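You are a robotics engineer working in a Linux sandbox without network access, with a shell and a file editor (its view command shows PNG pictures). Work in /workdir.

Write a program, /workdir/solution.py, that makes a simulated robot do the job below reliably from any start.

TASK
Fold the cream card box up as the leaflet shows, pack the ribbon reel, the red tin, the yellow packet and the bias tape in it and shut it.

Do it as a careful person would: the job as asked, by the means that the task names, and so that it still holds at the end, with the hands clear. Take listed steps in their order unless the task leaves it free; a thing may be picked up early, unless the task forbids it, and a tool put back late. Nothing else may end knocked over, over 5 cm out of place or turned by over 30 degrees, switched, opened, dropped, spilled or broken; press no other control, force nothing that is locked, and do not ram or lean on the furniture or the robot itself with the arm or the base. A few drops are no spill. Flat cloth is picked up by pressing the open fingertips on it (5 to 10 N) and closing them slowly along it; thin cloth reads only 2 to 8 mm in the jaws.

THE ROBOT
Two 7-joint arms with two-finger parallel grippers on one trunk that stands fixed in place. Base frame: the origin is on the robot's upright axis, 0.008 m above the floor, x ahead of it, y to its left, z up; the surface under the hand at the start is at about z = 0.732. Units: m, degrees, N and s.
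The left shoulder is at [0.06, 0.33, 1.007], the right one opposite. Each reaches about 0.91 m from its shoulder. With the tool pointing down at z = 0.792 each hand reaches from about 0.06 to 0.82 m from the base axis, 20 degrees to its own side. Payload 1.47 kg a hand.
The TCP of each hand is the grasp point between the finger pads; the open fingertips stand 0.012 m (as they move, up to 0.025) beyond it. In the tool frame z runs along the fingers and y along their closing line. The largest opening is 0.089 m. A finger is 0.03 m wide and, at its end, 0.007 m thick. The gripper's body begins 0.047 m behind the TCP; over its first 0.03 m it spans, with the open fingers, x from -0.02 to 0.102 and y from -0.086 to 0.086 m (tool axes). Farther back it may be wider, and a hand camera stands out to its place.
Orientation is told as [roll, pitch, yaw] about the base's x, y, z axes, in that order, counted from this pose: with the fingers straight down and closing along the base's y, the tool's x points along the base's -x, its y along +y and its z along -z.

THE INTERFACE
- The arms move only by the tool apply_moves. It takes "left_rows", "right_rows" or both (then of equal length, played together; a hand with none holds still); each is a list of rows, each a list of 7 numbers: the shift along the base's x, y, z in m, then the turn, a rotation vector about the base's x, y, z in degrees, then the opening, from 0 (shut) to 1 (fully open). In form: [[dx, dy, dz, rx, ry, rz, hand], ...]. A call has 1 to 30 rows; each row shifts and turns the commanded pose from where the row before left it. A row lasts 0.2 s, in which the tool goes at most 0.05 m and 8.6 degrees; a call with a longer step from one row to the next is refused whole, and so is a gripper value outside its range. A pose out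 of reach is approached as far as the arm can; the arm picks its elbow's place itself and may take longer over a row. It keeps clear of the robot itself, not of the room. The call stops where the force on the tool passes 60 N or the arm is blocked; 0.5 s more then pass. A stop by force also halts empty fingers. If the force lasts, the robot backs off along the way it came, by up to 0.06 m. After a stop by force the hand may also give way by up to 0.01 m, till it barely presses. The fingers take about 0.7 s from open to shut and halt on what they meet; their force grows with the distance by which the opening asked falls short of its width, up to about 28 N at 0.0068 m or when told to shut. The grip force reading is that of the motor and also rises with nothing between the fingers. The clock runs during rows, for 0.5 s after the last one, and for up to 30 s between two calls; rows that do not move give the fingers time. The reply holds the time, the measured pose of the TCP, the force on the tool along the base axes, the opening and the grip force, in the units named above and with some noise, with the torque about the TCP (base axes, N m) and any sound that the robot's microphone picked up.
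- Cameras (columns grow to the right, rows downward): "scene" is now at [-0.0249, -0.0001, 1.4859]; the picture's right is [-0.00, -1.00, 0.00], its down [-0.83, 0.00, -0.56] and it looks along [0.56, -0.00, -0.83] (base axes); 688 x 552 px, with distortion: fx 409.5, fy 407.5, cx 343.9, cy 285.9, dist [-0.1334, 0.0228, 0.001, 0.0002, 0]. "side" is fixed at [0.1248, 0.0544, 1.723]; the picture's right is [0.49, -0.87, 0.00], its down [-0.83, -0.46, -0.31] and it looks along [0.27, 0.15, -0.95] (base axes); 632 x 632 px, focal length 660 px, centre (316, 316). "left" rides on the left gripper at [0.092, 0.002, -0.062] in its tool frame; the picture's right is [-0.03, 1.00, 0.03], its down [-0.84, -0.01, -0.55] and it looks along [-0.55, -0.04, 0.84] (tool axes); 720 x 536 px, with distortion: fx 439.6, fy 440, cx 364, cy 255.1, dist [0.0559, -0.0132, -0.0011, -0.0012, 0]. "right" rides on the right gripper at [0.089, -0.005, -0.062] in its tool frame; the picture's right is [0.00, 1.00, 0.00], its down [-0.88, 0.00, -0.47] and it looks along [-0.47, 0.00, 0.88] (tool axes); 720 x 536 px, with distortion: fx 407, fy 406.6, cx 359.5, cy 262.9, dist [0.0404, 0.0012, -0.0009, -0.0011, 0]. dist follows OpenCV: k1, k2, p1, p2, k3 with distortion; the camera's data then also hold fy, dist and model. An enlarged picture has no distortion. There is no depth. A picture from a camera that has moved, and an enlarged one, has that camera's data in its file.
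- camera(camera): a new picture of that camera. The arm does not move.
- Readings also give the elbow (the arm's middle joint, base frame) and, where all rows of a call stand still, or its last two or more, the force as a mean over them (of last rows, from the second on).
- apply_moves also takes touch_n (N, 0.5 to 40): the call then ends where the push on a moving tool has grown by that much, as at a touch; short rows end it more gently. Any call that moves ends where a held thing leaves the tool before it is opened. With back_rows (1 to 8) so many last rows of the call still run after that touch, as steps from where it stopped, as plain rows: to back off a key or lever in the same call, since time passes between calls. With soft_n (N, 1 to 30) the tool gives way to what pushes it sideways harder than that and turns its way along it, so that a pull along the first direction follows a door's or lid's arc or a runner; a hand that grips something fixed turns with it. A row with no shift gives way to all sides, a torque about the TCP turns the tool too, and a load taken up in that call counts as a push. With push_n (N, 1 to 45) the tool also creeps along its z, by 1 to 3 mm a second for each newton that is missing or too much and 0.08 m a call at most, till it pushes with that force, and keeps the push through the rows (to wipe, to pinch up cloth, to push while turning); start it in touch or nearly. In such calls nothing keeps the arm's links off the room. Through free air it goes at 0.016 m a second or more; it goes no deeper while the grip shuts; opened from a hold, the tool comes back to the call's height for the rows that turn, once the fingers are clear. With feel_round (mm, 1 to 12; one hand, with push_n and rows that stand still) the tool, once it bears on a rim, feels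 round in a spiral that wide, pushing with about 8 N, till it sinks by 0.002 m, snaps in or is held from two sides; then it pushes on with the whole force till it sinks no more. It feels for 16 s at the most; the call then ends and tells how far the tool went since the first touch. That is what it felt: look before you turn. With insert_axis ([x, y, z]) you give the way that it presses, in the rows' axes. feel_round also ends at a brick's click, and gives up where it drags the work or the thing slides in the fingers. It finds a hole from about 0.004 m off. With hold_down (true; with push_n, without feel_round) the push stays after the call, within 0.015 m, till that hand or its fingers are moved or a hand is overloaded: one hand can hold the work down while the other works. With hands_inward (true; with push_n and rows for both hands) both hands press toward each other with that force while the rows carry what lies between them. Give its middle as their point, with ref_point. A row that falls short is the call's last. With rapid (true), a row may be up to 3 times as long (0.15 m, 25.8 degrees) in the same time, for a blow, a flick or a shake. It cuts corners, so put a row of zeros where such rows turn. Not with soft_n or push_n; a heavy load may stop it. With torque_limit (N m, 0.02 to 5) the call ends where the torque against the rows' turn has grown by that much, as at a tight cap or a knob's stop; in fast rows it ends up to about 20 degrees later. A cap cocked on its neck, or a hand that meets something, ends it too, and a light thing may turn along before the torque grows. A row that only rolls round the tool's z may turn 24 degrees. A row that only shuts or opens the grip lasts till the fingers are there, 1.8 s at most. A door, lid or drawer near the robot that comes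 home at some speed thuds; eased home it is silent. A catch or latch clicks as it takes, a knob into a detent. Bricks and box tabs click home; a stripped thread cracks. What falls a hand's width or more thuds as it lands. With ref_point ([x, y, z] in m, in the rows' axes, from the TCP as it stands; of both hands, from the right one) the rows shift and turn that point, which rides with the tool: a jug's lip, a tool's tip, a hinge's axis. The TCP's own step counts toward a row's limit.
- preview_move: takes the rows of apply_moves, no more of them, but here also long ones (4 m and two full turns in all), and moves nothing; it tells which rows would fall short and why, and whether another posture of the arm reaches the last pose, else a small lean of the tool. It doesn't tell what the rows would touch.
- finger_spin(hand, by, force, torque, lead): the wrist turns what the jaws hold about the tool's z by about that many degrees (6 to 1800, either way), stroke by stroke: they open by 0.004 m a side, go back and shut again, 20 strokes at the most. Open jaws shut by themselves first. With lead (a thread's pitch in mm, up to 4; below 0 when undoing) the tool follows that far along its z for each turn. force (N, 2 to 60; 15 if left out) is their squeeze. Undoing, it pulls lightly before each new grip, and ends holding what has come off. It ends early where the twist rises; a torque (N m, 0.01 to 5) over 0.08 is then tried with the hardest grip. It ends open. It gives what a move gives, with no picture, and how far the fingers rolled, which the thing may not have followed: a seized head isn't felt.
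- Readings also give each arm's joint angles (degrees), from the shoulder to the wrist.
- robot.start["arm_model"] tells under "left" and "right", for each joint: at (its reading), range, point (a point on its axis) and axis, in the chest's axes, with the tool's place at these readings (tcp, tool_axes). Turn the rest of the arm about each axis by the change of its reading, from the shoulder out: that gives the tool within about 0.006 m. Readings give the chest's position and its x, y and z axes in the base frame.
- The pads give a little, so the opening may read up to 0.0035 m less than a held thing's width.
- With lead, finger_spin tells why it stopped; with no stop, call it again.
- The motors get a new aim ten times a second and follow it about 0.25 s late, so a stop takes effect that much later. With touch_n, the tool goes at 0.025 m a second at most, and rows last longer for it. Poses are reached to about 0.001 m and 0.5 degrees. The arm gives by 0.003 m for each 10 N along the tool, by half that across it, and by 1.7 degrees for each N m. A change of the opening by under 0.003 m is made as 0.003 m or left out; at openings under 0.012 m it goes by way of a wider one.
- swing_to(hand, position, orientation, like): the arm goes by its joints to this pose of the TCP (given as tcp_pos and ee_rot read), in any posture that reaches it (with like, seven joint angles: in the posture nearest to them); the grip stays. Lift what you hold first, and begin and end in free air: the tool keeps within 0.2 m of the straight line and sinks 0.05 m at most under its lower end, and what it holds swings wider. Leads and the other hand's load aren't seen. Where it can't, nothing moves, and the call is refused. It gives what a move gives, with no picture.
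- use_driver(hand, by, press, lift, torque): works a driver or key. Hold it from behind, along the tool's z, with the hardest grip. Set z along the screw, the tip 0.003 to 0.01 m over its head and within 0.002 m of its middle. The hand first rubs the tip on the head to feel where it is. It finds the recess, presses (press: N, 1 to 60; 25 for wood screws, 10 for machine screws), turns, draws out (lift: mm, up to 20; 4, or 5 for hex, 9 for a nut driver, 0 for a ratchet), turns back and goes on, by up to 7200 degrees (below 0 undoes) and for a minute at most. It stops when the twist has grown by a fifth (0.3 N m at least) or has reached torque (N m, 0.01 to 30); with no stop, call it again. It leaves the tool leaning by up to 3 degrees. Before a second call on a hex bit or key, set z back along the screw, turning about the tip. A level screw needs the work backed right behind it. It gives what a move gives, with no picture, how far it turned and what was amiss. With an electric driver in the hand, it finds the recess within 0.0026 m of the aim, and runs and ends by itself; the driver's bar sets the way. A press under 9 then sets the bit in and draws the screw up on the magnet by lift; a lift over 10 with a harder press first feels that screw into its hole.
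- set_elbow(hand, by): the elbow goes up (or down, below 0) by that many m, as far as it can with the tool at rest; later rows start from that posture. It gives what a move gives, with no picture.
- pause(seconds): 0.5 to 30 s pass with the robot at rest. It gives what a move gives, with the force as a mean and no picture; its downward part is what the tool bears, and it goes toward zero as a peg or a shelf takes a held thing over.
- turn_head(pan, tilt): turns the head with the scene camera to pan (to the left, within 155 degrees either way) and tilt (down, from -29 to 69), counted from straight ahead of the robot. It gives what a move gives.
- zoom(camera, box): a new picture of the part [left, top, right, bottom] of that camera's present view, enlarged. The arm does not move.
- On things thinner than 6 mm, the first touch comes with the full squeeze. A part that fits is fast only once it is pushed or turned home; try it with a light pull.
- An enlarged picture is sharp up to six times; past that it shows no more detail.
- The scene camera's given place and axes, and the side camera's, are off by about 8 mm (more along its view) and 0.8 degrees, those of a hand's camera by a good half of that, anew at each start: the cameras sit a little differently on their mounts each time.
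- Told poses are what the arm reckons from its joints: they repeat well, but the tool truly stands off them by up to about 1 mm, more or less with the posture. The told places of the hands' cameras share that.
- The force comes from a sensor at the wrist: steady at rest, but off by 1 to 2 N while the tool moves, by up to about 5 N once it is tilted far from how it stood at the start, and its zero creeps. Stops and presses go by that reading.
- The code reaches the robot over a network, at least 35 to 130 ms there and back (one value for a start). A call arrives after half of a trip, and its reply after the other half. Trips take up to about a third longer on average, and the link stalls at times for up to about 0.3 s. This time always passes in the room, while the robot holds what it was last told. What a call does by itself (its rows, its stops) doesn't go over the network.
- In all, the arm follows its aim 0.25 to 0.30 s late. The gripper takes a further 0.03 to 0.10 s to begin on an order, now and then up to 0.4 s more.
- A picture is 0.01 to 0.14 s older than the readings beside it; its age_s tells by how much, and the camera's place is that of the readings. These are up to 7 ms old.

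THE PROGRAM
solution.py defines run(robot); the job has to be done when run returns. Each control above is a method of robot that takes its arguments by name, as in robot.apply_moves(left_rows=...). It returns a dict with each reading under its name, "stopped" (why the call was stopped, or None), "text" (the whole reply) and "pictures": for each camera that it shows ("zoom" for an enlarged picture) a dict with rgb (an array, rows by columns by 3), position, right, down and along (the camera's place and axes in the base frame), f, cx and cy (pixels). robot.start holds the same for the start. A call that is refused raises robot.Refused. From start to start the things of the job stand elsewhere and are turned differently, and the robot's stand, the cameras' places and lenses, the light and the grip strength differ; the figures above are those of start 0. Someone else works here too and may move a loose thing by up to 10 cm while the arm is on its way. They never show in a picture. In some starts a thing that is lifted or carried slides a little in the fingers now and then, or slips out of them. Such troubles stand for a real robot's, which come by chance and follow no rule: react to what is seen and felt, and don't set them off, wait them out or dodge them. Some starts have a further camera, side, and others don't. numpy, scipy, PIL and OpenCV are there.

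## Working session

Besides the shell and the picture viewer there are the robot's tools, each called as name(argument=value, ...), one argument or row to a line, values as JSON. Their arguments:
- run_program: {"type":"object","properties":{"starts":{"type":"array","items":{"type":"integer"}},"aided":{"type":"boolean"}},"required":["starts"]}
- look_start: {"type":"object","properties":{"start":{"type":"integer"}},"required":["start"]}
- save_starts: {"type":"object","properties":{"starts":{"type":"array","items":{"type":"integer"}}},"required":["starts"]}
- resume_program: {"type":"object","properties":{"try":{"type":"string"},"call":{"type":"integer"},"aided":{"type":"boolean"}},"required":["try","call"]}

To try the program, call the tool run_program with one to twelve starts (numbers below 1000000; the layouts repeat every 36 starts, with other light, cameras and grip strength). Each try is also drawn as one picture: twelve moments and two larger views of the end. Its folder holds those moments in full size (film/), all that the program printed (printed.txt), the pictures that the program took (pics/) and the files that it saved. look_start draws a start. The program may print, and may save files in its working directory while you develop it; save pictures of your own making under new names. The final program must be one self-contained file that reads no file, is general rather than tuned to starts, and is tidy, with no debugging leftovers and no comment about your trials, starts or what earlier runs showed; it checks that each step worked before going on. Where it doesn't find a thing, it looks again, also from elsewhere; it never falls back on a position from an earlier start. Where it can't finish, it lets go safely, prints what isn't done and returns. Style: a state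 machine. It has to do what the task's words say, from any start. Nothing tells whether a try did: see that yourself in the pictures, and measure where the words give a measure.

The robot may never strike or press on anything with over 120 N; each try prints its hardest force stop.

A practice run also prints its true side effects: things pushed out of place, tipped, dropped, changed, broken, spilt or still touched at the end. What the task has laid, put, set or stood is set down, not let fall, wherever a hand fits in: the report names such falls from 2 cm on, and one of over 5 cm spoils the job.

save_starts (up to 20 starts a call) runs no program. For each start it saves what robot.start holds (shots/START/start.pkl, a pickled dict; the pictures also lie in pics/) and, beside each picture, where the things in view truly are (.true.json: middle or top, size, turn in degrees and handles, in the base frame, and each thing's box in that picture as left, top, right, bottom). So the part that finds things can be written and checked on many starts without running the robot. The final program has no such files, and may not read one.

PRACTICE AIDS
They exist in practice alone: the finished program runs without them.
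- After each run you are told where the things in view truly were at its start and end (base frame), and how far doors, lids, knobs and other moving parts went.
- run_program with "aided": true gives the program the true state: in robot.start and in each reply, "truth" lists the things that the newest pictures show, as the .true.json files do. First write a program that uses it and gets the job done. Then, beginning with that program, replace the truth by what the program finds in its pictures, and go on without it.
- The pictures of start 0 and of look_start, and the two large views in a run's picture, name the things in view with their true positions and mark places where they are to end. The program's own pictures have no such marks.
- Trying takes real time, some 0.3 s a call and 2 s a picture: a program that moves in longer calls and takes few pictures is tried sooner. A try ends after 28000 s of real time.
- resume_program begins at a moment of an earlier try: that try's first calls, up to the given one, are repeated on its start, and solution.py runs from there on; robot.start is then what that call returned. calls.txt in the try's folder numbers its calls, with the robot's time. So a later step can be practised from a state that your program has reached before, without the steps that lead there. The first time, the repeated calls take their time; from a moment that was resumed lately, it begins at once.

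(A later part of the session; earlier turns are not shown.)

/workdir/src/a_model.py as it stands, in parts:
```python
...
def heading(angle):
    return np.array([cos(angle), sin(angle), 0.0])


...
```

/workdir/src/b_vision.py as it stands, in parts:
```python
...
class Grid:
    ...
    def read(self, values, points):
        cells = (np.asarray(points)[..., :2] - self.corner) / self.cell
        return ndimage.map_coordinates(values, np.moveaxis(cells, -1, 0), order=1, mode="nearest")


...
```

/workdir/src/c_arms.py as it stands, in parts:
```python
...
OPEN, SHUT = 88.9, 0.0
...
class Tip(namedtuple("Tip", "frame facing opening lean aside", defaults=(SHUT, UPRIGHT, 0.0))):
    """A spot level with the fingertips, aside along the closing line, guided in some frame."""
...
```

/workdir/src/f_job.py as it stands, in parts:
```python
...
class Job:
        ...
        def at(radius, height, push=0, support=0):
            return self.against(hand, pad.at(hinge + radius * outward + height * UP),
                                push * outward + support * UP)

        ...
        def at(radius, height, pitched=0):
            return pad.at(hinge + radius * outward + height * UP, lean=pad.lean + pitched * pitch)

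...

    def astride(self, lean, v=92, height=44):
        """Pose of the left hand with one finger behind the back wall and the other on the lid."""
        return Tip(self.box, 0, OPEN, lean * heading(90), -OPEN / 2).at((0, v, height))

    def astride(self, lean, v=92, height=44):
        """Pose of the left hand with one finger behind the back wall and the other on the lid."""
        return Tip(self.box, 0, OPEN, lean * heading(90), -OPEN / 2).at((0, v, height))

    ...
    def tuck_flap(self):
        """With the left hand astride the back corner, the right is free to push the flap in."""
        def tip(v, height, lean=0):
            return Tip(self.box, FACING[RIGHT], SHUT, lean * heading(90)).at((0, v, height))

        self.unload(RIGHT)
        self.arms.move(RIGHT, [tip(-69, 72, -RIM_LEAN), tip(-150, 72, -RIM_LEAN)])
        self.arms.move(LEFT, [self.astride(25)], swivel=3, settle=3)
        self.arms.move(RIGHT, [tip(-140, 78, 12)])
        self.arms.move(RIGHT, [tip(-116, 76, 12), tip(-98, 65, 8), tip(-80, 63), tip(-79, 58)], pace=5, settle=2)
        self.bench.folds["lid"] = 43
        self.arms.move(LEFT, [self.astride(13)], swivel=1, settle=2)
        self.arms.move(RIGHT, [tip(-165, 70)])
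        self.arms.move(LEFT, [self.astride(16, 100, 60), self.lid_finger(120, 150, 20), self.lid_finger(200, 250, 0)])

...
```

```bash
cd /workdir && cat src/a_model.py src/c_arms.py
```

```text
"""Fold the cream card box, pack the four notions in it and shut it.

Units are mm, degrees and N.  Places on the box are given in its own frame: the
origin lies on the table under the middle of its floor, v points to the lid, u
to the far side wall and w up.  The job itself is the state machine in Job.
"""
import contextlib
import itertools
import re
from collections import Counter, namedtuple
from enum import Enum

import cv2
import numpy as np
from scipy import ndimage
from scipy.optimize import least_squares
from scipy.spatial.transform import Rotation

LEFT, RIGHT, SCENE = "left", "right", "scene"
HANDS = (LEFT, RIGHT)
OTHER = {LEFT: RIGHT, RIGHT: LEFT}
UP = np.array([0.0, 0.0, 1.0])


class Setback(Exception):
    """A step did not work and may be tried again."""


# ---------------------------------------------------------------- geometry

def cos(angle):
    return np.cos(np.radians(angle))


def sin(angle):
    return np.sin(np.radians(angle))


def wrap(angle, period=360):
    return (angle + period / 2) % period - period / 2


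def heading(angle):
    return np.array([cos(angle), sin(angle), 0.0])


def bearing(vector):
    return np.degrees(np.arctan2(vector[..., 1], vector[..., 0]))


def span(vector):
    """Level length of one or many vectors."""
    return np.hypot(vector[..., 0], vector[..., 1])


def at_most(vector, length):
    return vector * length / max(np.linalg.norm(vector), length)


def turn(axis, angle):
    return Rotation.from_rotvec(np.radians(angle) * np.asarray(axis, float)).as_matrix()


class Frame(namedtuple("Frame", "x y z yaw")):
    """A level frame, told in the robot's base frame."""

    def vector(self, local):
        return np.asarray(local, float) @ turn(UP, self.yaw).T

    def point(self, local):
        return self.vector(local) + self[:3]

    def local(self, point):
        return (np.asarray(point, float) - self[:3]) @ turn(UP, self.yaw)

    def nudged(self, step):
        """Moved by a step along x, along y and round, the last in mm at 115 mm from the origin."""
        return Frame(self.x + step[0], self.y + step[1], self.z, self.yaw + step[2] / 2)

    def toward(self, other, share):
        return Frame(*(np.array(self) + share * (np.array(other) - self)))


# ---------------------------------------------------------------- the blank

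CARD = 3.0
FAR, NEAR = 1, -1
BACK, FRONT = 1, -1

Panel = namedtuple("Panel", "parent hinge outward outline")


def cut_blank():
    """The panels of the flat blank, each hinged to its parent."""
    def across(parent, hinge, *half):
        outline = list(half) + [(-u, v) for u, v in reversed(half)]
        return Panel(parent, (0, hinge), 90 * np.sign(hinge), outline)

    panels = {
        "floor": across(None, 0, (86.5, -81.5), (86.5, 81.6)),
        "front": across("floor", -81.5, (87.9, -81.5), (87.9, -134.7)),
        "rim": across("front", -134.7, (83.6, -134.7), (83.3, -141.4)),
        "inner": across("rim", -141.4, (83.3, -141.4), (80.8, -192.2), (65, -192.2),
                        (61.5, -195.4), (33.5, -195.4), (30, -192.2)),
        "back": across("floor", 81.6, (86.5, 81.6), (86.5, 134.5)),
        "lid": across("back", 134.5, (82.2, 134.5), (82.2, 287.7)),
        "flap": across("lid", 287.7, (77.4, 287.7), (65.2, 332.7)),
    }
    side = np.array([(86.5, -78.2), (139.7, -78.2), (139.7, 78.2), (86.5, 78.2)])
    ear = np.array([(90.4, 78.2), (137.7, 78.2), (137.7, 118.3), (128.3, 138.1), (90.4, 138.1)])
    wing = np.array([(82.2, 141.4), (91.5, 143.3), (101.5, 150.3), (110, 159.8), (119, 174),
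                     (127.2, 190.7), (127.2, 263.2), (82.2, 281.3)])
    for su in (FAR, NEAR):
        panels["side", su] = Panel("floor", (86.5 * su, 0), 90 - 90 * su, side * (su, 1))
        panels["wing", su] = Panel("lid", (82.2 * su, 0), 90 - 90 * su, wing * (su, 1))
        for sv in (BACK, FRONT):
            panels["ear", su, sv] = Panel(("side", su), (0, 78.2 * sv), 90 * sv, ear * (su, sv))
    return panels


PANELS = cut_blank()


def folded_outline(name, folds):
    """A panel's mid-plane outline in the box frame, given the angles of the creases."""
    points = np.array([(u, v, CARD / 2) for u, v in PANELS[name].outline])
    while name is not None:
        panel = PANELS[name]
        hinge = np.array([*panel.hinge, CARD / 2])
        crease = turn(heading(panel.outward - 90), folds.get(name, 0))
        points = hinge + (points - hinge) @ crease.T
        name = panel.parent
    return points


def along_outline(outline):
    """Points every 4 mm along an outline, clear of its corners, and its direction at each."""
    samples = []
    for corner, edge in zip(outline, np.roll(outline, -1, 0) - outline):
        length = np.linalg.norm(edge)
        samples += [(corner + edge * along / length, edge / length) for along in np.arange(4, length - 3, 4)]
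    return np.swapaxes(samples, 0, 1)


# ---------------------------------------------------------------- the arms

OPEN, SHUT = 88.9, 0.0
UPRIGHT = np.zeros(3)
SHOULDER = {LEFT: np.array([60.0, 330.0, 1007.0]), RIGHT: np.array([60.0, -330.0, 1007.0])}
JOINT_GIVE = np.array([1.3, 0.85, 0.7, 1.15, 2.5, 2.15, 2.0]) * 1e-6
TOOL_GIVE = 0.135
MAX_OFFSET = 35
MAX_TWIST = 158
MAX_ROWS = 30


def tip_length(opening):
    """How far the fingertips stand beyond the TCP; the fingers swing on links."""
    return np.sqrt(55 ** 2 - (opening / 2 - 9) ** 2) - 30


def wrist_twist(hand, position, facing):
    """How far the hand is turned from facing away from its shoulder."""
    return wrap(facing - bearing(position - SHOULDER[hand]))


def allowed_facing(hand, position, facing):
    """The nearest facing that the wrist can take there."""
    twist = wrist_twist(hand, position, facing)
    return facing - twist + np.clip(twist, -MAX_TWIST, MAX_TWIST)


def within_reach(hand, position, reach):
    """The position, drawn toward the shoulder if it is too far off."""
    arm = (position - SHOULDER[hand]) * (1, 1, 0)
    return position - arm * max(0, 1 - reach / span(arm))


class Pose(namedtuple("Pose", "position facing lean opening")):
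    """A TCP pose.  The hand's camera is on the side that it faces; lean is a
    level vector, in degrees, toward which the wrist leans over the fingers."""

    @classmethod
    def from_readings(cls, readings, hand):
        axes = Rotation.from_euler("xyz", readings[hand + "_ee_rot"], degrees=True).as_matrix()
        lean = heading(bearing(axes[:, 2])) * np.degrees(np.arctan2(span(axes[:, 2]), axes[2, 2]))
        facing = bearing(-axes[:, 0] @ turn(np.cross(UP, lean), 1))
        return cls(1000 * np.array(readings[hand + "_tcp_pos"]), facing, lean,
                   1000 * readings[hand + "_width"])

    @property
    def axes(self):
        return turn(np.cross(UP, self.lean), 1) @ turn(UP, self.facing) @ np.diag([1, -1, -1])

    def shifted(self, shift):
        return self._replace(position=self.position + shift)

    def no_lower_than(self, z):
        return self.shifted(UP * max(0, z - self.position[2]))


class Tip(namedtuple("Tip", "frame facing opening lean aside", defaults=(SHUT, UPRIGHT, 0.0))):
    """A spot level with the fingertips, aside along the closing line, guided in some frame."""

    def at(self, point, **changes):
        tip = self._replace(**changes)
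        pose = Pose(tip.frame.point(point), tip.frame.yaw + tip.facing,
                    tip.frame.vector(tip.lean), tip.opening)
        return pose.shifted(-pose.axes @ (0, tip.aside, tip_length(tip.opening)))

    def where(self, pose):
        return self.frame.local(pose.position + pose.axes @ (0, self.aside, tip_length(self.opening)))


class Arms:
    """Moves the hands along lists of poses and keeps track of what was last commanded."""

    def __init__(self, robot):
        self.robot, self.start = robot, robot.start
        self.readings = dict(robot.start)
        self.aim = {hand: self.pose(hand) for hand in HANDS}
        self.carrying = False
        self.clicks = 0

    def call(self, control, **arguments):
        try:
            reply = getattr(self.robot, control)(**arguments)
        except self.robot.Refused as refusal:
            raise Setback(f"{control} was refused: {refusal}") from refusal
        self.readings.update(reply)
        for hand in HANDS:
            if hand + "_mean force" in reply:
                self.readings[hand + "_force"] = reply[hand + "_mean force"]
        self.clicks += str(reply.get("heard")).count("click")
        return reply

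    def pose(self, hand):
        return Pose.from_readings(self.readings, hand)

    def force(self, hand):
        return np.array(self.readings[hand + "_force"])

    def grip(self, hand):
        return self.readings[hand + "_grasp_force"]

    def compliance(self, hand):
        """How far the hand gives way to a force, in mm/N, in the arm's present posture."""
        model = self.start["arm_model"][hand]
        turns = np.subtract(self.readings[hand + "_joint angles"], model["at"])
        frame, origin, joints = np.array(self.start["chest axes"]).T, np.zeros(3), []
        for axis, point, angle in zip(model["axis"], 1000 * np.array(model["point"]), turns):
            pivot = origin + frame @ point
            joints.append((frame @ axis, pivot))
            frame = frame @ turn(axis, angle)
            origin = pivot - frame @ point
        tcp = origin + frame @ model["tcp"] * 1000
        jacobian = np.array([np.cross(axis, tcp - pivot) for axis, pivot in joints])
        along = self.pose(hand).axes[:, 2]
        return (jacobian.T * JOINT_GIVE) @ jacobian + TOOL_GIVE * (np.eye(3) + np.outer(along, along))

    def against(self, hand, pose, force):
        """What to command so that the hand stands at the pose while that force acts on it."""
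        return pose.shifted(-self.compliance(hand) @ force)

    def bear(self, hand, force):
        """Correct the aim of a hand that presses on something, till it feels that force or slides."""
        start = self.pose(hand).position
        for _ in range(5):
            missing = force - self.force(hand)
            if np.linalg.norm(missing) < 2.5 or span(self.pose(hand).position - start) > 1.5:
                return
            goal = self.against(hand, self.aim[hand], at_most(missing, 20))
            offset = goal.position - self.pose(hand).position
            goal = goal.shifted(at_most(offset, MAX_OFFSET) - offset)
            if np.linalg.norm(goal.position - self.aim[hand].position) < 0.3:
                return
            self.move(hand, [goal], pace=5, settle=2)

    def resync(self, hand):
        self.aim[hand] = self.pose(hand)._replace(opening=self.aim[hand].opening)

    def track(self, hand, path, pace, swivel):
        """One pose for each row; turns go the way round that the wrist allows."""
        poses = [self.aim[hand]]
        for goal in path:
            start = poses[-1]
            shift, tilt = goal.position - start.position, goal.lean - start.lean
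            spin = wrap(goal.facing - start.facing)
            if abs(spin) > 30:
                twist = (wrist_twist(hand, goal.position, goal.facing)
                         - wrist_twist(hand, start.position, start.facing))
                spin = twist + wrap(spin - twist)
            rows = max(np.linalg.norm(shift) / pace, np.hypot(spin, span(tilt)) / swivel)
            for share in np.linspace(0, 1, max(1, int(np.ceil(rows - 1e-6))) + 1)[1:]:
                poses.append(Pose(start.position + share * shift, start.facing + share * spin,
                                  start.lean + share * tilt, goal.opening))
        return poses[1:]

    def rows(self, hand, poses):
        return [[*((b.position - a.position) / 1000).tolist(),
                 *Rotation.from_matrix(b.axes @ a.axes.T).as_rotvec(degrees=True).tolist(),
                 float(np.clip(b.opening / OPEN, 0, 1))]
                for a, b in zip([self.aim[hand]] + poses, poses)]

    def move_both(self, paths, pace=40, swivel=8, settle=0, **options):
        """Play the hands' paths together, then stand for some rows.  True if a touch ended it."""
        tracks = {hand: self.track(hand, path, pace, swivel) for hand, path in paths.items()}
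        count = max(map(len, tracks.values())) + settle
        tracks = {hand: track + track[-1:] * (count - len(track)) for hand, track in tracks.items()}
        rows = {hand + "_rows": self.rows(hand, track[:MAX_ROWS]) for hand, track in tracks.items()}
        reply = self.call("apply_moves", **rows, **options)
        stop = re.search(r"stopped in row (\d+)", reply["text"])
        played = min(count, int(stop[1]) if stop else MAX_ROWS)
        self.aim.update({hand: track[played - 1] for hand, track in tracks.items()})
        if reply["stopped"]:
            if self.take_stop(reply, list(paths)):
                return True
            played = min(played, count - 1)
        elif "out of reach" in reply["text"]:
            self.take_shortfall(paths)
        rest = {hand: track[played:] for hand, track in tracks.items()}
        return played < count and self.move_both(rest, pace, swivel, **options)

    def move(self, hand, path, **options):
        return self.move_both({hand: path}, **options)

    def take_stop(self, reply, moving):
        """A stop resets the commanded poses, and so also ends the other hand's press."""
        slack = {hand: [self.aim[hand]] for hand in HANDS if hand not in moving and self.lag(hand) > 8}
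        if slack:
            self.call("pause", seconds=0.5)
            slack = {hand: path for hand, path in slack.items() if self.force(hand)[2] < 12}
        for hand in moving + list(slack):
            self.resync(hand)
        touched = "as much as was asked" in reply["text"]
        if not touched and (self.carrying or "held thing left" not in reply["text"]):
            raise Setback(f"the move was stopped: {reply['stopped']}")
        if slack:
            self.move_both(slack, pace=5)
        return touched

    def take_shortfall(self, moving):
        short = [hand for hand in moving if self.lag(hand) > 15]
        for hand in moving:
            self.resync(hand)
        if short:
            raise Setback(f"the {short[0]} hand could not get there")

    def lag(self, hand):
        return np.linalg.norm(self.pose(hand).position - self.aim[hand].position)

    def rise(self, hand, z):
        self.move(hand, [self.aim[hand].no_lower_than(z)])

    def travel(self, hand, goal, z):
        """Go up to height z, across, and down to a goal in free air."""
        above = goal.no_lower_than(z)
        self.move(hand, [self.aim[hand].no_lower_than(z)] * 2 + [above], settle=1)
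        if self.lag(hand) > 1.5:
            self.resync(hand)
        if np.linalg.norm(goal.position - self.aim[hand].position) > 0.1:
            self.move(hand, [goal], pace=20)

    def stand_aside(self, hand):
        """Swing the hand beside its shoulder, out of the head's view and with the elbow up."""
        side = np.sign(SHOULDER[hand][1])
        self.call("swing_to", hand=hand, position=[0.28, 0.47 * side, 1.02],
                  orientation=[0, 0, -90 * side], like=[-33, -44, 0, 145, 0, 79, 57])
        self.resync(hand)
```

```bash
cd /workdir && python3 - <<'EOF'
s=open('src/f_job.py').read()
d='''    def astride(self, lean, v=92, height=44):
        """Pose of the left hand with one finger behind the back wall and the other on the lid."""
        return Tip(self.box, 0, OPEN, lean * heading(90), -OPEN / 2).at((0, v, height))

'''
assert s.count(d)==2
s=s.replace(d+d,d.replace('v=92','v=89'))
assert s.count('tip(-80, 63), tip(-79, 58)')==1
s=s.replace('tip(-80, 63), tip(-79, 58)','tip(-78, 63), tip(-77, 58)')
open('src/f_job.py','w').write(s)
EOF
sed -n 340,385p src/f_job.py; ./lg2.sh 103_start202 "== back_wall" 70; cat lg2.sh; cat build.sh; cat lastn.sh
```

```text
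        self.brace(LEFT, (0, -7, 42))
        self.arms.move(RIGHT, path + [straddle((-83, 36), (-44, 62))], pace=5, settle=4)
        self.arms.move(RIGHT, [straddle((-83, 40 - slope / 10), (-77 + 36 * sin(slope), 57 + 36 * cos(slope)))
                               for slope in range(100, 166, 5)], settle=2)
        self.arms.move(RIGHT, [straddle((-73 - opening, 22), (-73, 22)) for opening in range(12, 89, 5)]
                       + [pivot(angle) for angle in range(0, 82, 6)])

    def latch_wall(self, side):
        """Keep the inner wall in with the low finger and press the rim with the other, till both tabs click."""
        def bear_on(*steps, settle):
            self.arms.move(RIGHT, [self.low_finger(-60, *step, side) for step in steps], pace=2, settle=settle)

        self.brace(LEFT, (0, -7, 38))
        bear_on((20, 9, 0), settle=2)
        if self.force(RIGHT)[1] < 1.5:
            raise Setback("the inner wall got away from the finger")
        self.bench.folds.update(front=51, rim=38, inner=66)
        if self.force(RIGHT)[2] > 12:
            raise Setback("the inner wall is caught on a side")
        bear_on((13, 11, 0), settle=3)
        for push in (13, 15, 17):
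            bear_on((9, push, 7), settle=3)
            bear_on((8, push - 1, 30), (7, push - 4, 42), settle=10)
            if self.arms.clicks >= TABS:
                self.bench.folds.update(front=90, rim=90, inner=90)
                self.arms.move(RIGHT, [self.low_finger(v, height, side=side)
                                       for v, height in ((-59, 9), (-55, 20), (-50, 70))], pace=5)
                return
        raise Setback("the tabs did not click into their slots")

    def place_tray(self):
        place = self.make_room(LID_STAGE)
        if place != self.box:
            self.bench.locate(RIGHT, -130)
            self.draw_tray(place)
            self.bench.locate(RIGHT, -130)
            self.check_place(place)
        return State.WINGS

    def wings(self):
        self.pin(RIGHT, 168, 29, watch=310)
        for su in (FAR, NEAR):
            if self.bench.folds.get(("wing", su), 0) < 85:
                self.fold_up(("wing", su), 214, 45, overfold=(151, 5))
                self.bench.check_fold(("wing", su), 85, LEFT, 310)
        self.unload(RIGHT)
runs/103_start202
== back_wall call 250 t 537.9
  # sight_box 421,8,732,5.2 n166 share 0.90 doubt 0.9 err(-4,2,-0)
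253 r(0,-67,110) w0.0 F(0,-0,-0) box(-4,2,-0,0)
255 r(-5,-67,51) w0.0 F(0,-0,-0) box(-3,19,-0,0)
256 r(-0,-67,64) w0.0 F(0,-0,-0)
259 r(-4,-71,52) w0.0 F(0,0,-0)
260 r(-0,-70,64) w0.0 F(0,-0,-0)
263 r(-5,-68,52) w0.0 F(0,0,-0)
264 r(-0,-67,64) w0.0 F(0,-0,-0)
267 r(-5,-64,52) w0.0 F(0,-0,0) box(-2,21,-0,0)
268 r(-0,-64,64) w0.0 F(0,0,-0)
Setback in folding up the back wall and the lid: the fingers slide off the front wall.
269 l(-4,333,236) w0.0 F(-0,1,0)
270 r(-0,-84,239) w0.0 F(0,-0,-0)
  # sight_box 418,26,732,5.9 n471 share 0.99 doubt 2.0 err(-0,3,-0)
== back_wall call 273 t 572.0
274 r(0,-128,177) F(-0,0,-0) box(-0,3,-0,0)
  # sight_box 420,27,732,5.4 n164 share 0.91 doubt 0.9 err(-3,2,-0)
276 r(-0,-66,109) w0.0 F(0,-0,-0) box(-3,2,-0,0)
278 r(-4,-68,55) w0.0 F(0,0,-0) box(-3,14,-0,0)
279 r(0,-68,64) w0.0 F(0,0,-0)
282 r(-4,-65,55) w0.0 F(0,0,0) box(-3,16,-0,0)
283 r(0,-64,64) w0.0 F(0,0,-0)
286 r(-3,-62,55) w0.0 F(0,0,1) box(-3,19,0,0)
287 r(0,-62,65) w0.0 F(-0,0,-0)
290 r(-3,-59,55) w0.0 F(0,0,0) box(-3,22,0,0)
291 r(0,-59,64) w0.0 F(0,0,0)
Setback in folding up the back wall and the lid: the fingers slide off the front wall.
292 l(-97,473,262) w0.0 F(-0,0,0)
293 r(0,-79,241) w0.0 F(0,0,-0)
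  # sight_box 416,44,732,5.8 n557 share 0.98 doubt 1.8 err(-1,5,0)
== back_wall call 296 t 607.1
297 r(-0,-132,177) F(0,0,0) box(-1,5,0,0)
  # sight_box 420,47,732,5.7 n170 share 0.93 doubt 0.8 err(-4,3,0)
300 r(0,-67,111) w0.0 F(-0,0,-0) box(-4,3,0,0)
302 r(-4,-67,56) w0.0 F(0,0,0) box(-4,14,0,0)
303 r(0,-67,66) w0.0 F(0,0,-0)
306 r(-5,-70,56) w0.0 F(0,0,-0)
307 r(0,-70,66) w0.0 F(0,0,-0)
310 r(-4,-74,56) w0.0 F(0,-0,-0)
311 r(0,-74,64) w0.0 F(0,0,-0)
314 r(-4,-71,55) w0.0 F(0,0,-0)
315 r(0,-71,65) w0.0 F(0,-0,-0)
Setback in folding up the back wall and the lid: the fingers slide off the front wall.
316 l(-97,455,262) w0.0 F(-0,0,0)
317 r(0,-90,240) w0.0 F(-0,0,-0)
  # sight_box 415,56,732,6.1 n500 share 0.98 doubt 1.9 err(-1,4,-0)
== back_wall call 320 t 643.3
321 r(0,-131,178) F(-0,0,0) box(-1,4,-0,0)
  # sight_box 418,58,732,5.6 n164 share 0.91 doubt 0.8 err(-4,2,0)
323 r(0,-67,111) w0.0 F(0,-0,0) box(-4,2,0,0)
325 r(-4,-68,56) w0.0 F(0,-0,0) box(-4,12,0,0)
326 r(0,-67,65) w0.0 F(-0,0,-0)
329 r(-5,-71,56) w0.0 F(0,0,-0)
330 r(0,-71,65) w0.0 F(-0,0,-0)
333 r(-4,-73,56) w0.0 F(0,-0,-0)
334 r(0,-73,65) w0.0 F(0,0,-0)
337 r(-4,-76,55) w0.0 F(0,0,-0)
338 r(-0,-77,65) w0.0 F(0,0,-0)
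Setback in folding up the back wall and the lid: the fingers slide off the front wall.
339 l(-97,443,263) w0.0 F(-0,0,0)
340 r(-0,-97,240) w0.0 F(0,0,-0)
  # sight_box 414,65,732,6.0 n525 share 0.98 doubt 1.8 err(-0,5,0)
== back_wall call 343 t 678.6
344 r(0,-130,178) F(-0,0,0) box(-0,5,0,0)
  # sight_box 417,69,732,5.6 n168 share 0.93 doubt 0.8 err(-4,2,0)
346 r(-0,-68,111) w0.0 F(0,0,0) box(-4,2,0,0)
348 r(-4,-68,56) w0.0 F(0,-0,1) box(-3,11,0,0)
349 r(-0,-68,65) w0.0 F(0,-0,-0)
352 r(-4,-65,56) w0.0 F(0,0,0) box(-4,15,0,0)
#!/bin/bash
# lg2.sh: very condensed log of the last run
cd /workdir; ./lg.sh "${1:--}" "${2:-.}" ${3:-100} | sed -E 's/^([0-9]+) [a-z_]+:[0-9]+ +/\1 /; s/ w8[0-9]\.[0-9]| w9[0-9]\.[0-9]//; s/\.[0-9]([,)])/\1/g' | cut -c1-120
#!/bin/bash
# build.sh [final] | build.sh [resume "RUN:CALL RUN:CALL ..."] [extra python]
cd /workdir; cat src/*.py > solution.py
[ "$1" = final ] && exit
cat dev/trace.py >> solution.py
if [ "$1" = resume ]; then python3 -c "
import pickle
R=[]
for a in '$2'.split():
    r,c=a.split(':'); R.append({**pickle.load(open(f'runs/{r}/D.pkl','rb'))['states'][int(c)],'n':int(c)})
print('RESUME=',repr(R))" >> solution.py; shift 2; fi
echo "$1" >> solution.py; python3 -c "import solution"
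#!/bin/bash
cd /workdir; date; N=$(ls runs | tail -1 | cut -d_ -f1); for D in runs/${N}_*; do echo == $D $(wc -l < $D/calls.txt) calls; grep -E "${1:-Setback|END|Error|limit at|blocked|Not done|The box is}" $D/log.txt | cut -c1-150 | uniq -c; done
```

```bash
cd /workdir && cat src/e_eyes.py src/d_plan.py
```

```text
# ---------------------------------------------------------------- keeping track of things

CLEAR_HEIGHT = 130
FACING = {LEFT: 90, RIGHT: -90}
HEAD_POSES = ((0, 56), (20, 52), (-20, 52), (0, 42))


class Bench:
    """What is known of the table, the box and the items, and the looks that keep it true."""

    def __init__(self, arms):
        self.arms = arms
        self.cameras, self.folds, self.items = {}, {}, {}
        self.box = Frame(520, 100, TABLE_Z, 0)
        self.room = None
        self.head_poses = itertools.cycle(HEAD_POSES)

    def view(self, camera):
        return View(self.cameras[camera], self.arms.call("camera", camera=camera)["pictures"][camera])

    def close_up(self, scene, v, radius):
        """An enlarged picture of the box from the head."""
        pixels = scene.project(self.box.point([(0, v, 0) + radius * heading(a) for a in range(0, 360, 30)]))
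        corners = np.clip([pixels.min(0), pixels.max(0)], 0, scene.rgb.shape[1::-1])
        reply = self.arms.call("zoom", camera=SCENE, box=corners.astype(int).ravel().tolist())
        return View(scene.camera, reply["pictures"]["zoom"])

    def turn_head(self):
        pan, tilt = next(self.head_poses)
        self.arms.call("turn_head", pan=pan, tilt=tilt)

    def view_from(self, hand, position, facing):
        position = within_reach(hand, position, UPRIGHT_REACH)
        pose = Pose(position, allowed_facing(hand, position, facing), UPRIGHT, OPEN)
        self.arms.travel(hand, pose, self.box.z + CLEAR_HEIGHT)
        return self.view(hand)

    def view_over(self, hand, v):
        return self.view_from(hand, self.box.point((0, v, 190)), self.box.yaw + FACING[hand])

    def overview(self):
        for hand in HANDS:
            self.arms.stand_aside(hand)
        return self.view(SCENE)

    def survey(self):
        """Find the flat blank, feel its height, calibrate the cameras on it and map the table."""
        self.cameras = {SCENE: Camera(1), LEFT: Camera(0.6), RIGHT: Camera(0.6)}
        scene = self.overview()
        ahead = abs(WORKSPACE.xy - (560, 120)).max(-1) <= 260
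        scene.learn_colours(ahead, ahead)
        self.box = search_box(scene, Frame(520, 100, TABLE_Z, 0), {}, 350, 180)
        if fit_box(scene, self.box, {}).match.share < 0.3:
            raise Setback("the blank is not in view")
        views = [self.close_up(scene, 60, 330)]
        self.box = self.box._replace(z=self.feel_height())
        from_blank = distance_from_blank(self.box)
        for hand, v, facing in ((RIGHT, -150, -90), (LEFT, 150, -70), (LEFT, 130, 90)):
            views.append(self.view_from(hand, self.box.point((-30, v, 210)), self.box.yaw + facing))
            views[-1].learn_colours(from_blank < -25, from_blank < 90)
        matches = [view.match(sight_box(view, self.box, {}, 70, 6).box, {}, 20) for view in views]
        for reach in (16, 8, 4, 3, 3):
            self.box, misfit = calibrate([match for match in matches if match.share > 0.3], self.box)
            matches = [view.match(self.box, {}, reach) for view in views]
        if misfit > 1.5 or sum(match.share > 0.3 for match in matches) < 3:
            raise Setback("the views of the blank disagree")
        self.room = map_table(scene, self.box)
        self.spot_items(scene, SLOTS)

    def feel_height(self):
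        tip = Tip(self.box, FACING[LEFT])
        self.arms.travel(LEFT, tip.at((-30, 50, 35)), self.box.z + CLEAR_HEIGHT)
        if not self.arms.move(LEFT, [tip.at((-30, 50, -25))], pace=3, touch_n=3):
            raise Setback("the finger did not meet the blank")
        height = self.box.z + tip.where(self.arms.pose(LEFT))[2] - CARD
        self.arms.rise(LEFT, height + CLEAR_HEIGHT)
        self.arms.stand_aside(LEFT)
        return height

    def spot_items(self, scene, names):
        """Rough places of items from the head, which is turned if one does not show."""
        grid = Grid((550, 0), 500, 2)
        on_table = WORKSPACE.read(self.room, grid.xy) > -5
        for _ in HEAD_POSES:
            found = {name: find_item(scene, name, self.box.z, grid, on_table) for name in names}
            for name, item in found.items():
                if item:
                    self.items[name] = item._replace(length=USUAL_SIZE[name][0], width=USUAL_SIZE[name][1])
            names = [name for name, item in found.items() if not item]
            if not names:
                return
            self.turn_head()
            scene = self.view(SCENE)
        raise Setback("cannot see the " + " or the ".join(names))

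    def locate(self, hand, v):
        """Find the box exactly, from a hand that stands over its middle line."""
        for _ in range(3):
            view = self.view_over(hand, v)
            box, match, doubt = sight_box(view, self.box, self.folds, 110, 21)
            if match.share < 0.33 or doubt > 3:
                break
            shift, self.box = span(np.subtract(box, self.box)), box
            if shift < 20:
                return view
        raise Setback("the box is not where it was")

    def check_fold(self, name, least, hand, v):
        """See that a panel which was folded square has stayed up."""
        self.folds[name] = 89
        view = self.locate(hand, v)
        self.folds[name] = measure_fold(view, self.box, self.folds, name)
        if self.folds[name] < least:
            raise Setback(f"the {name[0]} sprang back")

    def check_lid(self):
        """See from the head that the back wall and the lid have stayed up."""
        scene = self.overview()
        self.folds = max(({**self.folds, "back": angle, "lid": 0.4 * angle} for angle in range(0, 71, 3)),
                         key=lambda folds: scene.match(self.box, folds, 3).share)
        if self.folds["back"] < 33:
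            raise Setback("the lid fell back")

    def find_again(self):
        """Look for the box from the head, with both hands out of the way."""
        scene = self.overview()
        box, match, _ = sight_box(scene, self.box, self.folds, 200, 60)
        if match.share > 0.2:
            self.box = box

    def in_box(self, item):
        return outside([(85, -80, 80)], self.box, item.centre) == 0

    def measure_items(self, view):
        """Update the items that show whole near where they were; give their names."""
        seen = []
        for name, known in self.items.items():
            grid = Grid(known.centre, 150, 1)
            item = find_item(view, name, self.box.z + CARD * self.in_box(known), grid,
                             WORKSPACE.read(self.room, grid.xy) > -5)
            if item and item.whole and view.shows(item.centre + UP * ITEM_HEIGHT, item.length / 2 + 4):
                self.items[name] = item
                seen.append(name)
        return seen

    def others(self, name):
        return [item for item in self.items.values() if item.name != name]

    def from_walls(self, points):
        """Level distance of points from the parts of the box that stand up."""
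        if "front" not in self.folds:
            return np.full(len(points), 100.0)
        local = self.box.local(points)
        tray = abs(np.maximum(abs(local[:, 0]) - 86, abs(local[:, 1]) - 78)) - 4
        return np.minimum(tray, outside([(88, 100, 320)], self.box, points))


# ---------------------------------------------------------------- planning the table

# Zones are lists of rectangles in the box frame: half width in u, least and greatest v.
# reaches: a hand, a point that it works at, its facing there, its greatest distance from the shoulder.
# supports: a point, and how far inside the free table top it has to lie.
# brink: a point that is pried at, on the table or beyond it, but not at its very edge.
Stage = namedtuple("Stage", "card work reaches supports brink")
TRAY_STAGE = Stage(
    card=[(143, -142, 158), (100, -212, 0), (130, 0, 335)],
    work=[(165, -160, 160), (100, -205, 0), (35, -228, 0)],
    reaches=[(RIGHT, (86, -48), -90, 690), (RIGHT, (0, -30), -90, 640), (RIGHT, (-86, -48), -90, 690),
             (LEFT, (130, 40), 90, 690), (LEFT, (0, 45), 90, 640), (LEFT, (-100, 16), 90, 690)],
    supports=[((0, -60), 85), ((0, 60), 85), ((0, -138), 50), ((0, 200), 20),
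              ((165, -160), 15), ((165, 0), 15), ((165, 160), 15), ((130, 280), 15), ((65, 335), 10)],
    brink=(-143, 16))
LID_STAGE = Stage(
    card=[(95, -110, 135), (130, 135, 335)],
    work=[(190, 110, 280), (35, 0, 355)],
    reaches=[(RIGHT, (0, 168), -90, 650), (LEFT, (90, 214), 90, 690), (LEFT, (-90, 214), 90, 690),
             (LEFT, (0, 380), 0, 690), (LEFT, (0, 0), 0, 690)],
    supports=[((0, -60), 85), ((0, 60), 85), ((0, 168), 60), ((0, 280), 30),
              ((100, -90), 20), ((155, 140), 15), ((155, 280), 15), ((65, 355), 10)],
    brink=(-130, 214))
MIN_REACH, UPRIGHT_REACH = 270, 670


def outside(zone, place, points):
    """How far points lie outside a zone; place is x, y, z and yaw, each a number or an array."""
    x, y, _, yaw = place
    dx, dy = points[..., 0] - x, points[..., 1] - y
    u, v = dx * cos(yaw) + dy * sin(yaw), dy * cos(yaw) - dx * sin(yaw)
    return np.min([np.hypot(np.maximum(abs(u) - half, 0), v - np.clip(v, low, high))
                   for half, low, high in zone], axis=0)


def clearance(stage, box, place, points):
    """How clear points stay of sliding the box to a place and of working on it there."""
    way = [[a + share * (b - a) for a, b in zip(box, place)] for share in np.linspace(0, 1, 6)]
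    return np.min([outside(stage.work, place, points)]
                  + [outside(stage.card, step, points) for step in way], axis=0)


def choose_place(stage, box, room, items):
    """Where the box should lie for a stage: in reach, on the table, with little to clear away."""
    grid = np.mgrid[330:700:10, -150:300:10, -45:46:5].reshape(3, -1)
    x, y, yaw = np.c_[(box.x, box.y, box.yaw), grid]

    def spot(u, v):
        return np.stack([x + u * cos(yaw) - v * sin(yaw), y + u * sin(yaw) + v * cos(yaw), 0 * x], -1)

    fault = sum(np.maximum(margin - WORKSPACE.read(room, spot(*point)), 0)
                for point, margin in stage.supports)
    fault += np.maximum(20 - abs(WORKSPACE.read(room, spot(*stage.brink))), 0)
    for hand, point, facing, reach in stage.reaches:
        distance = span(spot(*point) - SHOULDER[hand])
        fault += abs(distance - np.clip(distance, MIN_REACH, reach))
        fault += 5 * np.maximum(abs(wrist_twist(hand, spot(*point), yaw + facing)) - MAX_TWIST, 0)
    slide = np.hypot(x - box.x, y - box.y) + 2 * abs(yaw - box.yaw)
    cost = 10 * fault + 0.3 * slide + 40 * (slide > 0) + abs(yaw - 5)
    for item in items:
        cost += 40 * (clearance(stage, box, (x, y, box.z, yaw), item.centre) < item.length / 2 + 8)
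    best = cost.argmin()
    return Frame(x[best], y[best], box.z, yaw[best])


def choose_parking(item, others, room, clear):
    """A free spot on the table for an item; clear tells each cell's distance from the box's way."""
    cells = WORKSPACE.points(item.centre[2])
    distance = span(cells - SHOULDER[RIGHT])
    fault = np.maximum(item.length / 2 + 25 - clear, 0) + 3 * np.maximum(60 - room, 0)
    fault += abs(distance - np.clip(distance, MIN_REACH, UPRIGHT_REACH - 20))
    for other in others:
        fault += np.maximum((item.length + other.length) / 2 + 35 - span(cells - other.centre), 0)
    cost = 20 * fault + span(cells - item.centre)
    return cells[np.unravel_index(cost.argmin(), cost.shape)]


class Grasp(namedtuple("Grasp", "facing pitch width opening")):
    def at(self, centre):
        """The right hand's pose, with its fingers round an item that stands there."""
        tip = Tip(Frame(*centre, self.facing), 0, self.width, self.pitch * heading(0))
        return tip.at((0, 0, 4 + 15 * abs(sin(self.pitch))))._replace(opening=self.opening)


def choose_grasp(item, others, room, walls, shunned, former):
    """How to take an item so that the fingers have space.

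    walls gives the distance from the box, which the fingers' wide upper links
    have to clear too.  shunned lists facings that did not work.  A former
    grasp is kept, unless another is much better.
    """
    if item.name in ROUND:
        options = [(facing, item.width) for facing in range(0, 360, 15)]
    else:
        options = [(item.yaw + quarter, item.length if quarter % 180 else item.width)
                   for quarter in range(0, 360, 90)]
    excess = max(0, span(item.centre - SHOULDER[RIGHT]) - UPRIGHT_REACH)
    ranked = []
    for facing, width in options:
        twist = wrist_twist(RIGHT, item.centre, facing)
        pitch = -min(35, excess / 3.5 / cos(twist)) if abs(twist) < 60 and excess > 15 else 0
        short = max(0, excess - 15 + 3.5 * pitch * cos(twist))
        change = min(20, abs(wrap(facing - former.facing))) if former else 0
        hand = Frame(*item.centre, facing)
        for gap in (12, 8, 5):
            opening = min(OPEN, width + 2 * gap)
            fingers, links = (hand.point([(x, side * (opening / 2 + y), 0) for x in (-15, 0, 15)
                                          for y in depths for side in (1, -1)])
                              for depths in ((0, 13), (0, 10, 20, 30)))
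            space = min([walls(links).min()] + [other.distance(fingers).min() for other in others])
            cost = (30 * max(0, 5 - space) + 30 * max(0, 5 - walls(fingers).min())
                    + 10 * short + 10 * max(0, abs(twist) - MAX_TWIST) + 5 * change
                    + 200 * sum(abs(wrap(facing - tried)) < 20 for tried in shunned)
                    + 2 * max(0, -25 - WORKSPACE.read(room, hand.point([(110, 0, 0)]))[0])
                    + 3 * (width - opening) + 100 * (width > item.width) + 0.1 * abs(twist + 90))
            ranked.append((cost, Grasp(facing, pitch, width, opening)))
    return min(ranked)[1]
```

```bash
cd /workdir && for D in runs/102_*; do echo $D; for s in back_wall shut; do grep -A6 "== $s" $D/log.txt | grep -m1 sight_box | cut -c1-110; done; done; grep -E "^25[3-5] " runs/103_start202/log.txt
```

```text
runs/102_start200
  # sight_box 440.3,41.3,743.6,4.4 n126 share 0.67 doubt 1.0 err(-0.3,-0.3,0.6)
  # sight_box 440.4,41.3,743.6,4.6 n125 share 0.66 doubt 0.9 err(-0.3,0.7,0.4)
runs/102_start201
  # sight_box 511.1,-19.5,736.6,4.6 n202 share 0.77 doubt 0.9 err(-0.0,0.5,0.4)
  # sight_box 511.0,-16.2,736.6,4.8 n176 share 0.88 doubt 1.0 err(0.0,0.2,0.2)
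runs/102_start202
runs/102_start203
  # sight_box 491.9,39.6,748.9,19.2 n161 share 0.88 doubt 1.1 err(0.2,0.3,-0.2)
  # sight_box 492.8,40.2,748.9,19.7 n157 share 0.91 doubt 0.9 err(0.4,0.7,0.3)
runs/102_start204
  # sight_box 468.7,11.5,744.3,-0.4 n117 share 0.65 doubt 0.9 err(-0.7,0.5,0.4)
  # sight_box 470.1,13.8,744.3,-0.3 n120 share 0.69 doubt 0.8 err(-0.1,0.2,0.3)
runs/102_start205
  # sight_box 480.7,11.3,730.7,5.0 n220 share 0.97 doubt 0.7 err(0.4,0.7,-0.0)
  # sight_box 481.4,11.1,730.7,5.7 n180 share 0.94 doubt 0.8 err(-0.3,0.9,0.3)
runs/102_start206
  # sight_box 493.8,20.8,740.1,9.5 n131 share 0.66 doubt 1.2 err(-1.7,0.5,0.5)
  # sight_box 496.2,25.1,740.1,10.3 n123 share 0.68 doubt 1.0 err(-1.2,0.1,-0.3)
runs/102_start207
  # sight_box 491.9,3.8,746.1,4.4 n156 share 0.98 doubt 0.8 err(-1.0,-0.8,-0.4)
  # sight_box 494.2,4.1,746.1,3.4 n156 share 0.99 doubt 0.8 err(-0.3,-1.0,0.6)
runs/102_start208
  # sight_box 481.7,25.8,737.1,9.8 n180 share 0.90 doubt 1.2 err(0.8,-3.0,0.2)
  # sight_box 484.5,27.5,737.1,10.1 n173 share 0.90 doubt 1.0 err(1.2,-1.7,-0.1)
runs/102_start209
  # sight_box 479.4,30.7,744.6,14.6 n180 share 0.97 doubt 0.9 err(-0.3,0.4,-0.6)
  # sight_box 481.9,33.5,744.6,14.9 n177 share 0.99 doubt 0.9 err(-1.0,-0.2,0.1)
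253 travel:674  r(0.0,-67.4,110.1) w0.0 F(0.3,-0.0,-0.1) box(-4.0,2.6,-0.2,0.0)
254 travel:678  r(0.3,-67.8,69.1) w0.0 F(0.1,-0.2,-0.2)
255 hold:1063  r(-5.5,-67.8,51.9) w0.0 F(0.1,-0.1,-0.3) box(-3.4,19.6,-0.2,0.0)
```

```bash
cd /workdir && for D in runs/102_start202 runs/103_start202 runs/102_start208; do echo $D; grep -E "^==|sight_box|calib" $D/log.txt | cut -c1-110 | head -48; done
```

```text
runs/102_start202
== survey call 0 t 0.0
  # sight_box 444.9,130.9,732.7,-6.1 n253 share 0.74 doubt 0.8 err(0.8,-6.9,-0.9)
  # sight_box 447.4,124.7,732.7,-6.1 n136 share 0.56 doubt 0.5 err(-2.3,-1.0,-0.9)
  # sight_box 448.3,119.5,732.7,-6.1 n175 share 1.00 doubt 0.7 err(-3.7,4.1,-0.9)
  # sight_box 445.3,128.2,732.7,-6.3 n220 share 0.88 doubt 0.6 err(0.2,-4.2,-0.7)
  # calibrate 445.99,123.74,732.74,-6.23,1.03
  # calibrate 446.09,123.69,732.74,-6.21,0.57
  # calibrate 446.14,123.66,732.74,-6.20,0.35
  # calibrate 446.14,123.66,732.74,-6.20,0.35
  # calibrate 446.14,123.66,732.74,-6.20,0.35
== place_blank call 15 t 37.1
== sides call 15 t 37.1
  # sight_box 446.3,123.5,732.7,-6.2 n223 share 0.90 doubt 0.4 err(-1.3,0.4,-0.8)
  # sight_box 446.1,124.9,732.7,-6.2 n187 share 0.76 doubt 0.4 err(-0.1,0.1,-0.8)
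  # sight_box 448.4,126.0,732.7,-4.7 n328 share 0.99 doubt 1.1 err(-2.3,-1.2,-0.3)
== sides call 60 t 116.4
  # sight_box 446.4,124.8,732.7,-4.6 n201 share 0.81 doubt 0.4 err(-0.4,0.2,-0.4)
  # sight_box 446.9,126.5,732.7,-4.6 n192 share 0.78 doubt 0.4 err(0.1,0.5,-0.4)
  # sight_box 449.8,126.8,732.7,-4.0 n327 share 1.00 doubt 1.1 err(-2.7,-1.0,0.0)
== sides call 106 t 198.6
  # sight_box 447.6,125.6,732.7,-4.0 n219 share 0.89 doubt 0.4 err(-0.7,0.4,-0.0)
  # sight_box 448.6,126.7,732.7,-4.0 n188 share 0.76 doubt 0.4 err(-0.6,0.2,0.0)
  # sight_box 450.6,127.1,732.7,-3.6 n328 share 1.00 doubt 1.1 err(-2.5,-1.3,-0.4)
== sides call 151 t 280.0
  # sight_box 448.7,126.3,732.7,-3.5 n213 share 0.86 doubt 0.4 err(-0.7,-0.3,-0.5)
  # sight_box 449.3,128.3,732.7,-3.6 n199 share 0.81 doubt 0.4 err(-0.3,-0.3,-0.4)
  # sight_box 451.0,127.6,732.7,-3.5 n329 share 1.00 doubt 1.1 err(-3.0,-0.8,-0.5)
== sides call 197 t 360.2
  # sight_box 449.0,126.7,732.7,-3.4 n218 share 0.88 doubt 0.4 err(-1.0,0.3,-0.6)
  # sight_box 449.8,128.3,732.7,-3.3 n200 share 0.81 doubt 0.4 err(-0.8,0.7,-0.7)
runs/103_start202
== sides call 15 t 37.2
  # sight_box 446.0,122.8,732.7,-6.2 n210 share 0.85 doubt 0.5 err(-1.2,1.1,-0.8)
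  # sight_box 446.2,124.7,732.7,-6.1 n191 share 0.77 doubt 0.4 err(-1.2,0.2,-0.9)
  # sight_box 447.1,123.4,732.7,-3.2 n132 share 0.53 doubt 0.6 err(-1.1,-0.5,-0.8)
  # sight_box 449.4,123.6,732.7,-5.5 n137 share 0.53 doubt 1.0 err(-2.5,0.2,-0.5)
== back_ears call 55 t 118.3
  # sight_box 447.3,123.2,732.7,-5.9 n182 share 0.69 doubt 0.8 err(-1.3,0.7,-0.1)
  # sight_box 446.1,124.1,732.7,-5.8 n177 share 0.71 doubt 0.7 err(-0.0,-0.1,-0.2)
== front_ears call 77 t 167.2
  # sight_box 448.9,122.1,732.7,-6.1 n193 share 0.89 doubt 0.4 err(-3.1,1.6,0.1)
  # sight_box 449.8,121.6,732.7,-6.1 n184 share 0.87 doubt 0.4 err(-3.0,1.1,0.1)
  # sight_box 453.1,120.4,732.7,-6.0 n208 share 1.00 doubt 0.4 err(-2.3,1.4,0.0)
  # sight_box 453.0,120.6,732.7,-5.9 n199 share 0.99 doubt 0.4 err(-2.2,2.1,-0.1)
== front_wall call 108 t 226.2
== inner_wall call 119 t 249.7
  # sight_box 406.7,-2.6,732.7,30.8 n419 share 0.90 doubt 1.8 err(-1.2,1.4,0.2)
== inner_wall call 140 t 311.4
  # sight_box 409.1,-2.4,732.7,31.3 n136 share 0.83 doubt 0.9 err(-3.3,2.5,-0.3)
  # sight_box 410.6,-2.9,732.7,31.4 n137 share 0.85 doubt 0.9 err(-3.5,3.1,-0.4)
== place_tray call 166 t 374.4
  # sight_box 408.3,-3.0,732.7,28.7 n159 share 0.92 doubt 0.8 err(-3.8,2.1,-0.7)
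  # sight_box 419.6,7.4,732.7,5.4 n176 share 0.99 doubt 0.8 err(-3.4,2.9,-0.4)
== wings call 189 t 415.1
  # sight_box 417.7,9.6,732.7,5.5 n218 share 0.87 doubt 0.9 err(-1.7,0.6,-0.5)
  # sight_box 418.3,11.4,732.7,5.5 n224 share 0.86 doubt 0.9 err(-2.4,-0.2,-0.5)
  # sight_box 428.2,11.4,732.7,8.0 n229 share 0.89 doubt 0.9 err(-2.2,-0.1,-0.0)
  # sight_box 418.9,11.4,732.7,5.3 n199 share 0.78 doubt 1.0 err(-1.9,-0.2,-0.3)
== flap call 227 t 498.5
  # sight_box 418.8,11.3,732.7,5.5 n167 share 0.66 doubt 1.1 err(-2.8,-0.0,-0.5)
  # sight_box 418.3,11.7,732.7,5.5 n165 share 0.66 doubt 1.1 err(-2.3,0.5,-0.5)
== back_wall call 250 t 537.9
  # sight_box 421.2,8.8,732.7,5.2 n166 share 0.90 doubt 0.9 err(-4.0,2.6,-0.2)
  # sight_box 418.1,26.7,732.7,5.9 n471 share 0.99 doubt 2.0 err(-0.7,3.4,-0.9)
== back_wall call 273 t 572.0
  # sight_box 420.7,27.8,732.7,5.4 n164 share 0.91 doubt 0.9 err(-3.5,2.5,-0.4)
  # sight_box 416.7,44.3,732.7,5.8 n557 share 0.98 doubt 1.8 err(-1.1,5.8,0.2)
== back_wall call 296 t 607.1
  # sight_box 420.2,47.1,732.7,5.7 n170 share 0.93 doubt 0.8 err(-4.9,3.4,0.3)
  # sight_box 415.6,56.2,732.7,6.1 n500 share 0.98 doubt 1.9 err(-1.1,4.9,-0.1)
== back_wall call 320 t 643.3
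  # sight_box 418.4,58.7,732.7,5.6 n164 share 0.91 doubt 0.8 err(-4.1,2.8,0.4)
  # sight_box 414.2,65.4,732.7,6.0 n525 share 0.98 doubt 1.8 err(-0.6,5.7,0.0)
== back_wall call 343 t 678.6
  # sight_box 417.5,69.0,732.7,5.6 n168 share 0.93 doubt 0.8 err(-4.3,2.4,0.4)
runs/102_start208
== survey call 0 t 0.0
  # sight_box 615.0,240.1,737.1,-10.8 n181 share 0.53 doubt 0.9 err(-6.9,-27.9,-0.2)
  # sight_box 600.8,211.9,737.1,-11.1 n338 share 1.00 doubt 0.4 err(1.7,2.5,0.1)
  # sight_box 604.7,211.2,737.1,-10.8 n178 share 0.99 doubt 0.8 err(-2.1,2.4,-0.2)
  # sight_box 600.1,220.0,737.1,-10.7 n261 share 0.99 doubt 0.5 err(4.0,-5.4,-0.3)
  # calibrate 601.04,215.23,737.14,-10.96,0.51
  # calibrate 601.02,215.25,737.14,-10.97,0.35
  # calibrate 601.01,215.24,737.14,-10.97,0.36
  # calibrate 601.01,215.25,737.14,-10.97,0.35
  # calibrate 601.01,215.24,737.14,-10.97,0.35
== place_blank call 15 t 37.2
  # sight_box 601.1,215.3,737.1,-10.9 n254 share 1.00 doubt 0.4 err(2.1,-0.9,-0.1)
  # sight_box 511.2,140.2,737.1,5.2 n243 share 0.95 doubt 0.5 err(0.8,-0.2,-0.2)
== sides call 60 t 124.0
  # sight_box 511.0,140.1,737.1,5.1 n248 share 0.97 doubt 0.5 err(1.0,-0.2,-0.1)
  # sight_box 511.1,140.6,737.1,5.1 n218 share 0.85 doubt 0.4 err(0.8,-0.7,-0.1)
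  # sight_box 509.7,139.9,737.1,6.4 n154 share 0.60 doubt 0.6 err(1.3,-0.0,-0.4)
  # sight_box 511.0,140.3,737.1,5.6 n140 share 0.52 doubt 0.8 err(1.0,-0.4,0.4)
== back_ears call 98 t 211.0
  # sight_box 510.1,140.5,737.1,5.6 n198 share 0.75 doubt 0.7 err(0.8,-0.6,0.4)
  # sight_box 509.6,140.9,737.1,5.7 n204 share 0.80 doubt 0.7 err(1.3,-1.0,0.3)
== front_ears call 120 t 262.0
  # sight_box 511.5,142.0,737.1,5.7 n235 share 0.86 doubt 0.4 err(0.4,-1.1,0.3)
  # sight_box 511.2,141.6,737.1,5.8 n220 share 0.80 doubt 0.4 err(1.7,-0.7,0.2)
  # sight_box 512.3,141.1,737.1,5.7 n234 share 0.89 doubt 0.3 err(0.7,-0.1,0.3)
  # sight_box 511.1,141.7,737.1,5.8 n239 share 0.92 doubt 0.3 err(1.8,-0.8,0.2)
== front_wall call 148 t 318.7
== inner_wall call 157 t 341.7
== place_tray call 171 t 386.4
  # sight_box 512.0,142.5,737.1,5.7 n216 share 0.94 doubt 1.1 err(0.8,-2.6,0.3)
  # sight_box 480.7,25.0,737.1,10.1 n217 share 0.95 doubt 1.0 err(0.7,-3.1,-0.1)
== wings call 182 t 408.6
  # sight_box 480.8,22.2,737.1,10.2 n216 share 0.87 doubt 0.9 err(1.1,-0.4,-0.2)
  # sight_box 480.9,22.6,737.1,10.2 n224 share 0.90 doubt 0.9 err(1.0,-0.8,-0.2)
  # sight_box 482.8,22.7,737.1,10.7 n221 share 0.89 doubt 1.0 err(0.3,0.2,0.3)
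  # sight_box 480.8,22.4,737.1,9.9 n216 share 0.87 doubt 0.9 err(1.2,-0.6,0.1)
== flap call 219 t 495.3
  # sight_box 481.5,22.7,737.1,9.9 n220 share 0.87 doubt 1.0 err(0.4,-0.8,0.1)
  # sight_box 481.6,23.4,737.1,9.9 n214 share 0.87 doubt 0.9 err(1.3,-0.7,0.1)
== back_wall call 240 t 538.0
  # sight_box 481.7,25.8,737.1,9.8 n180 share 0.90 doubt 1.2 err(0.8,-3.0,0.2)
== pack call 259 t 580.2
  # sight_box 481.9,24.7,737.1,9.9 n166 share 0.86 doubt 0.8 err(1.9,-1.1,0.1)
== pack call 276 t 617.8
  # sight_box 482.8,25.3,737.1,9.9 n167 share 0.87 doubt 0.8 err(1.0,-1.5,0.1)
== pack call 291 t 643.6
  # sight_box 482.7,26.2,737.1,9.9 n167 share 0.87 doubt 0.9 err(0.9,-2.4,0.1)
== pack call 307 t 669.7
```

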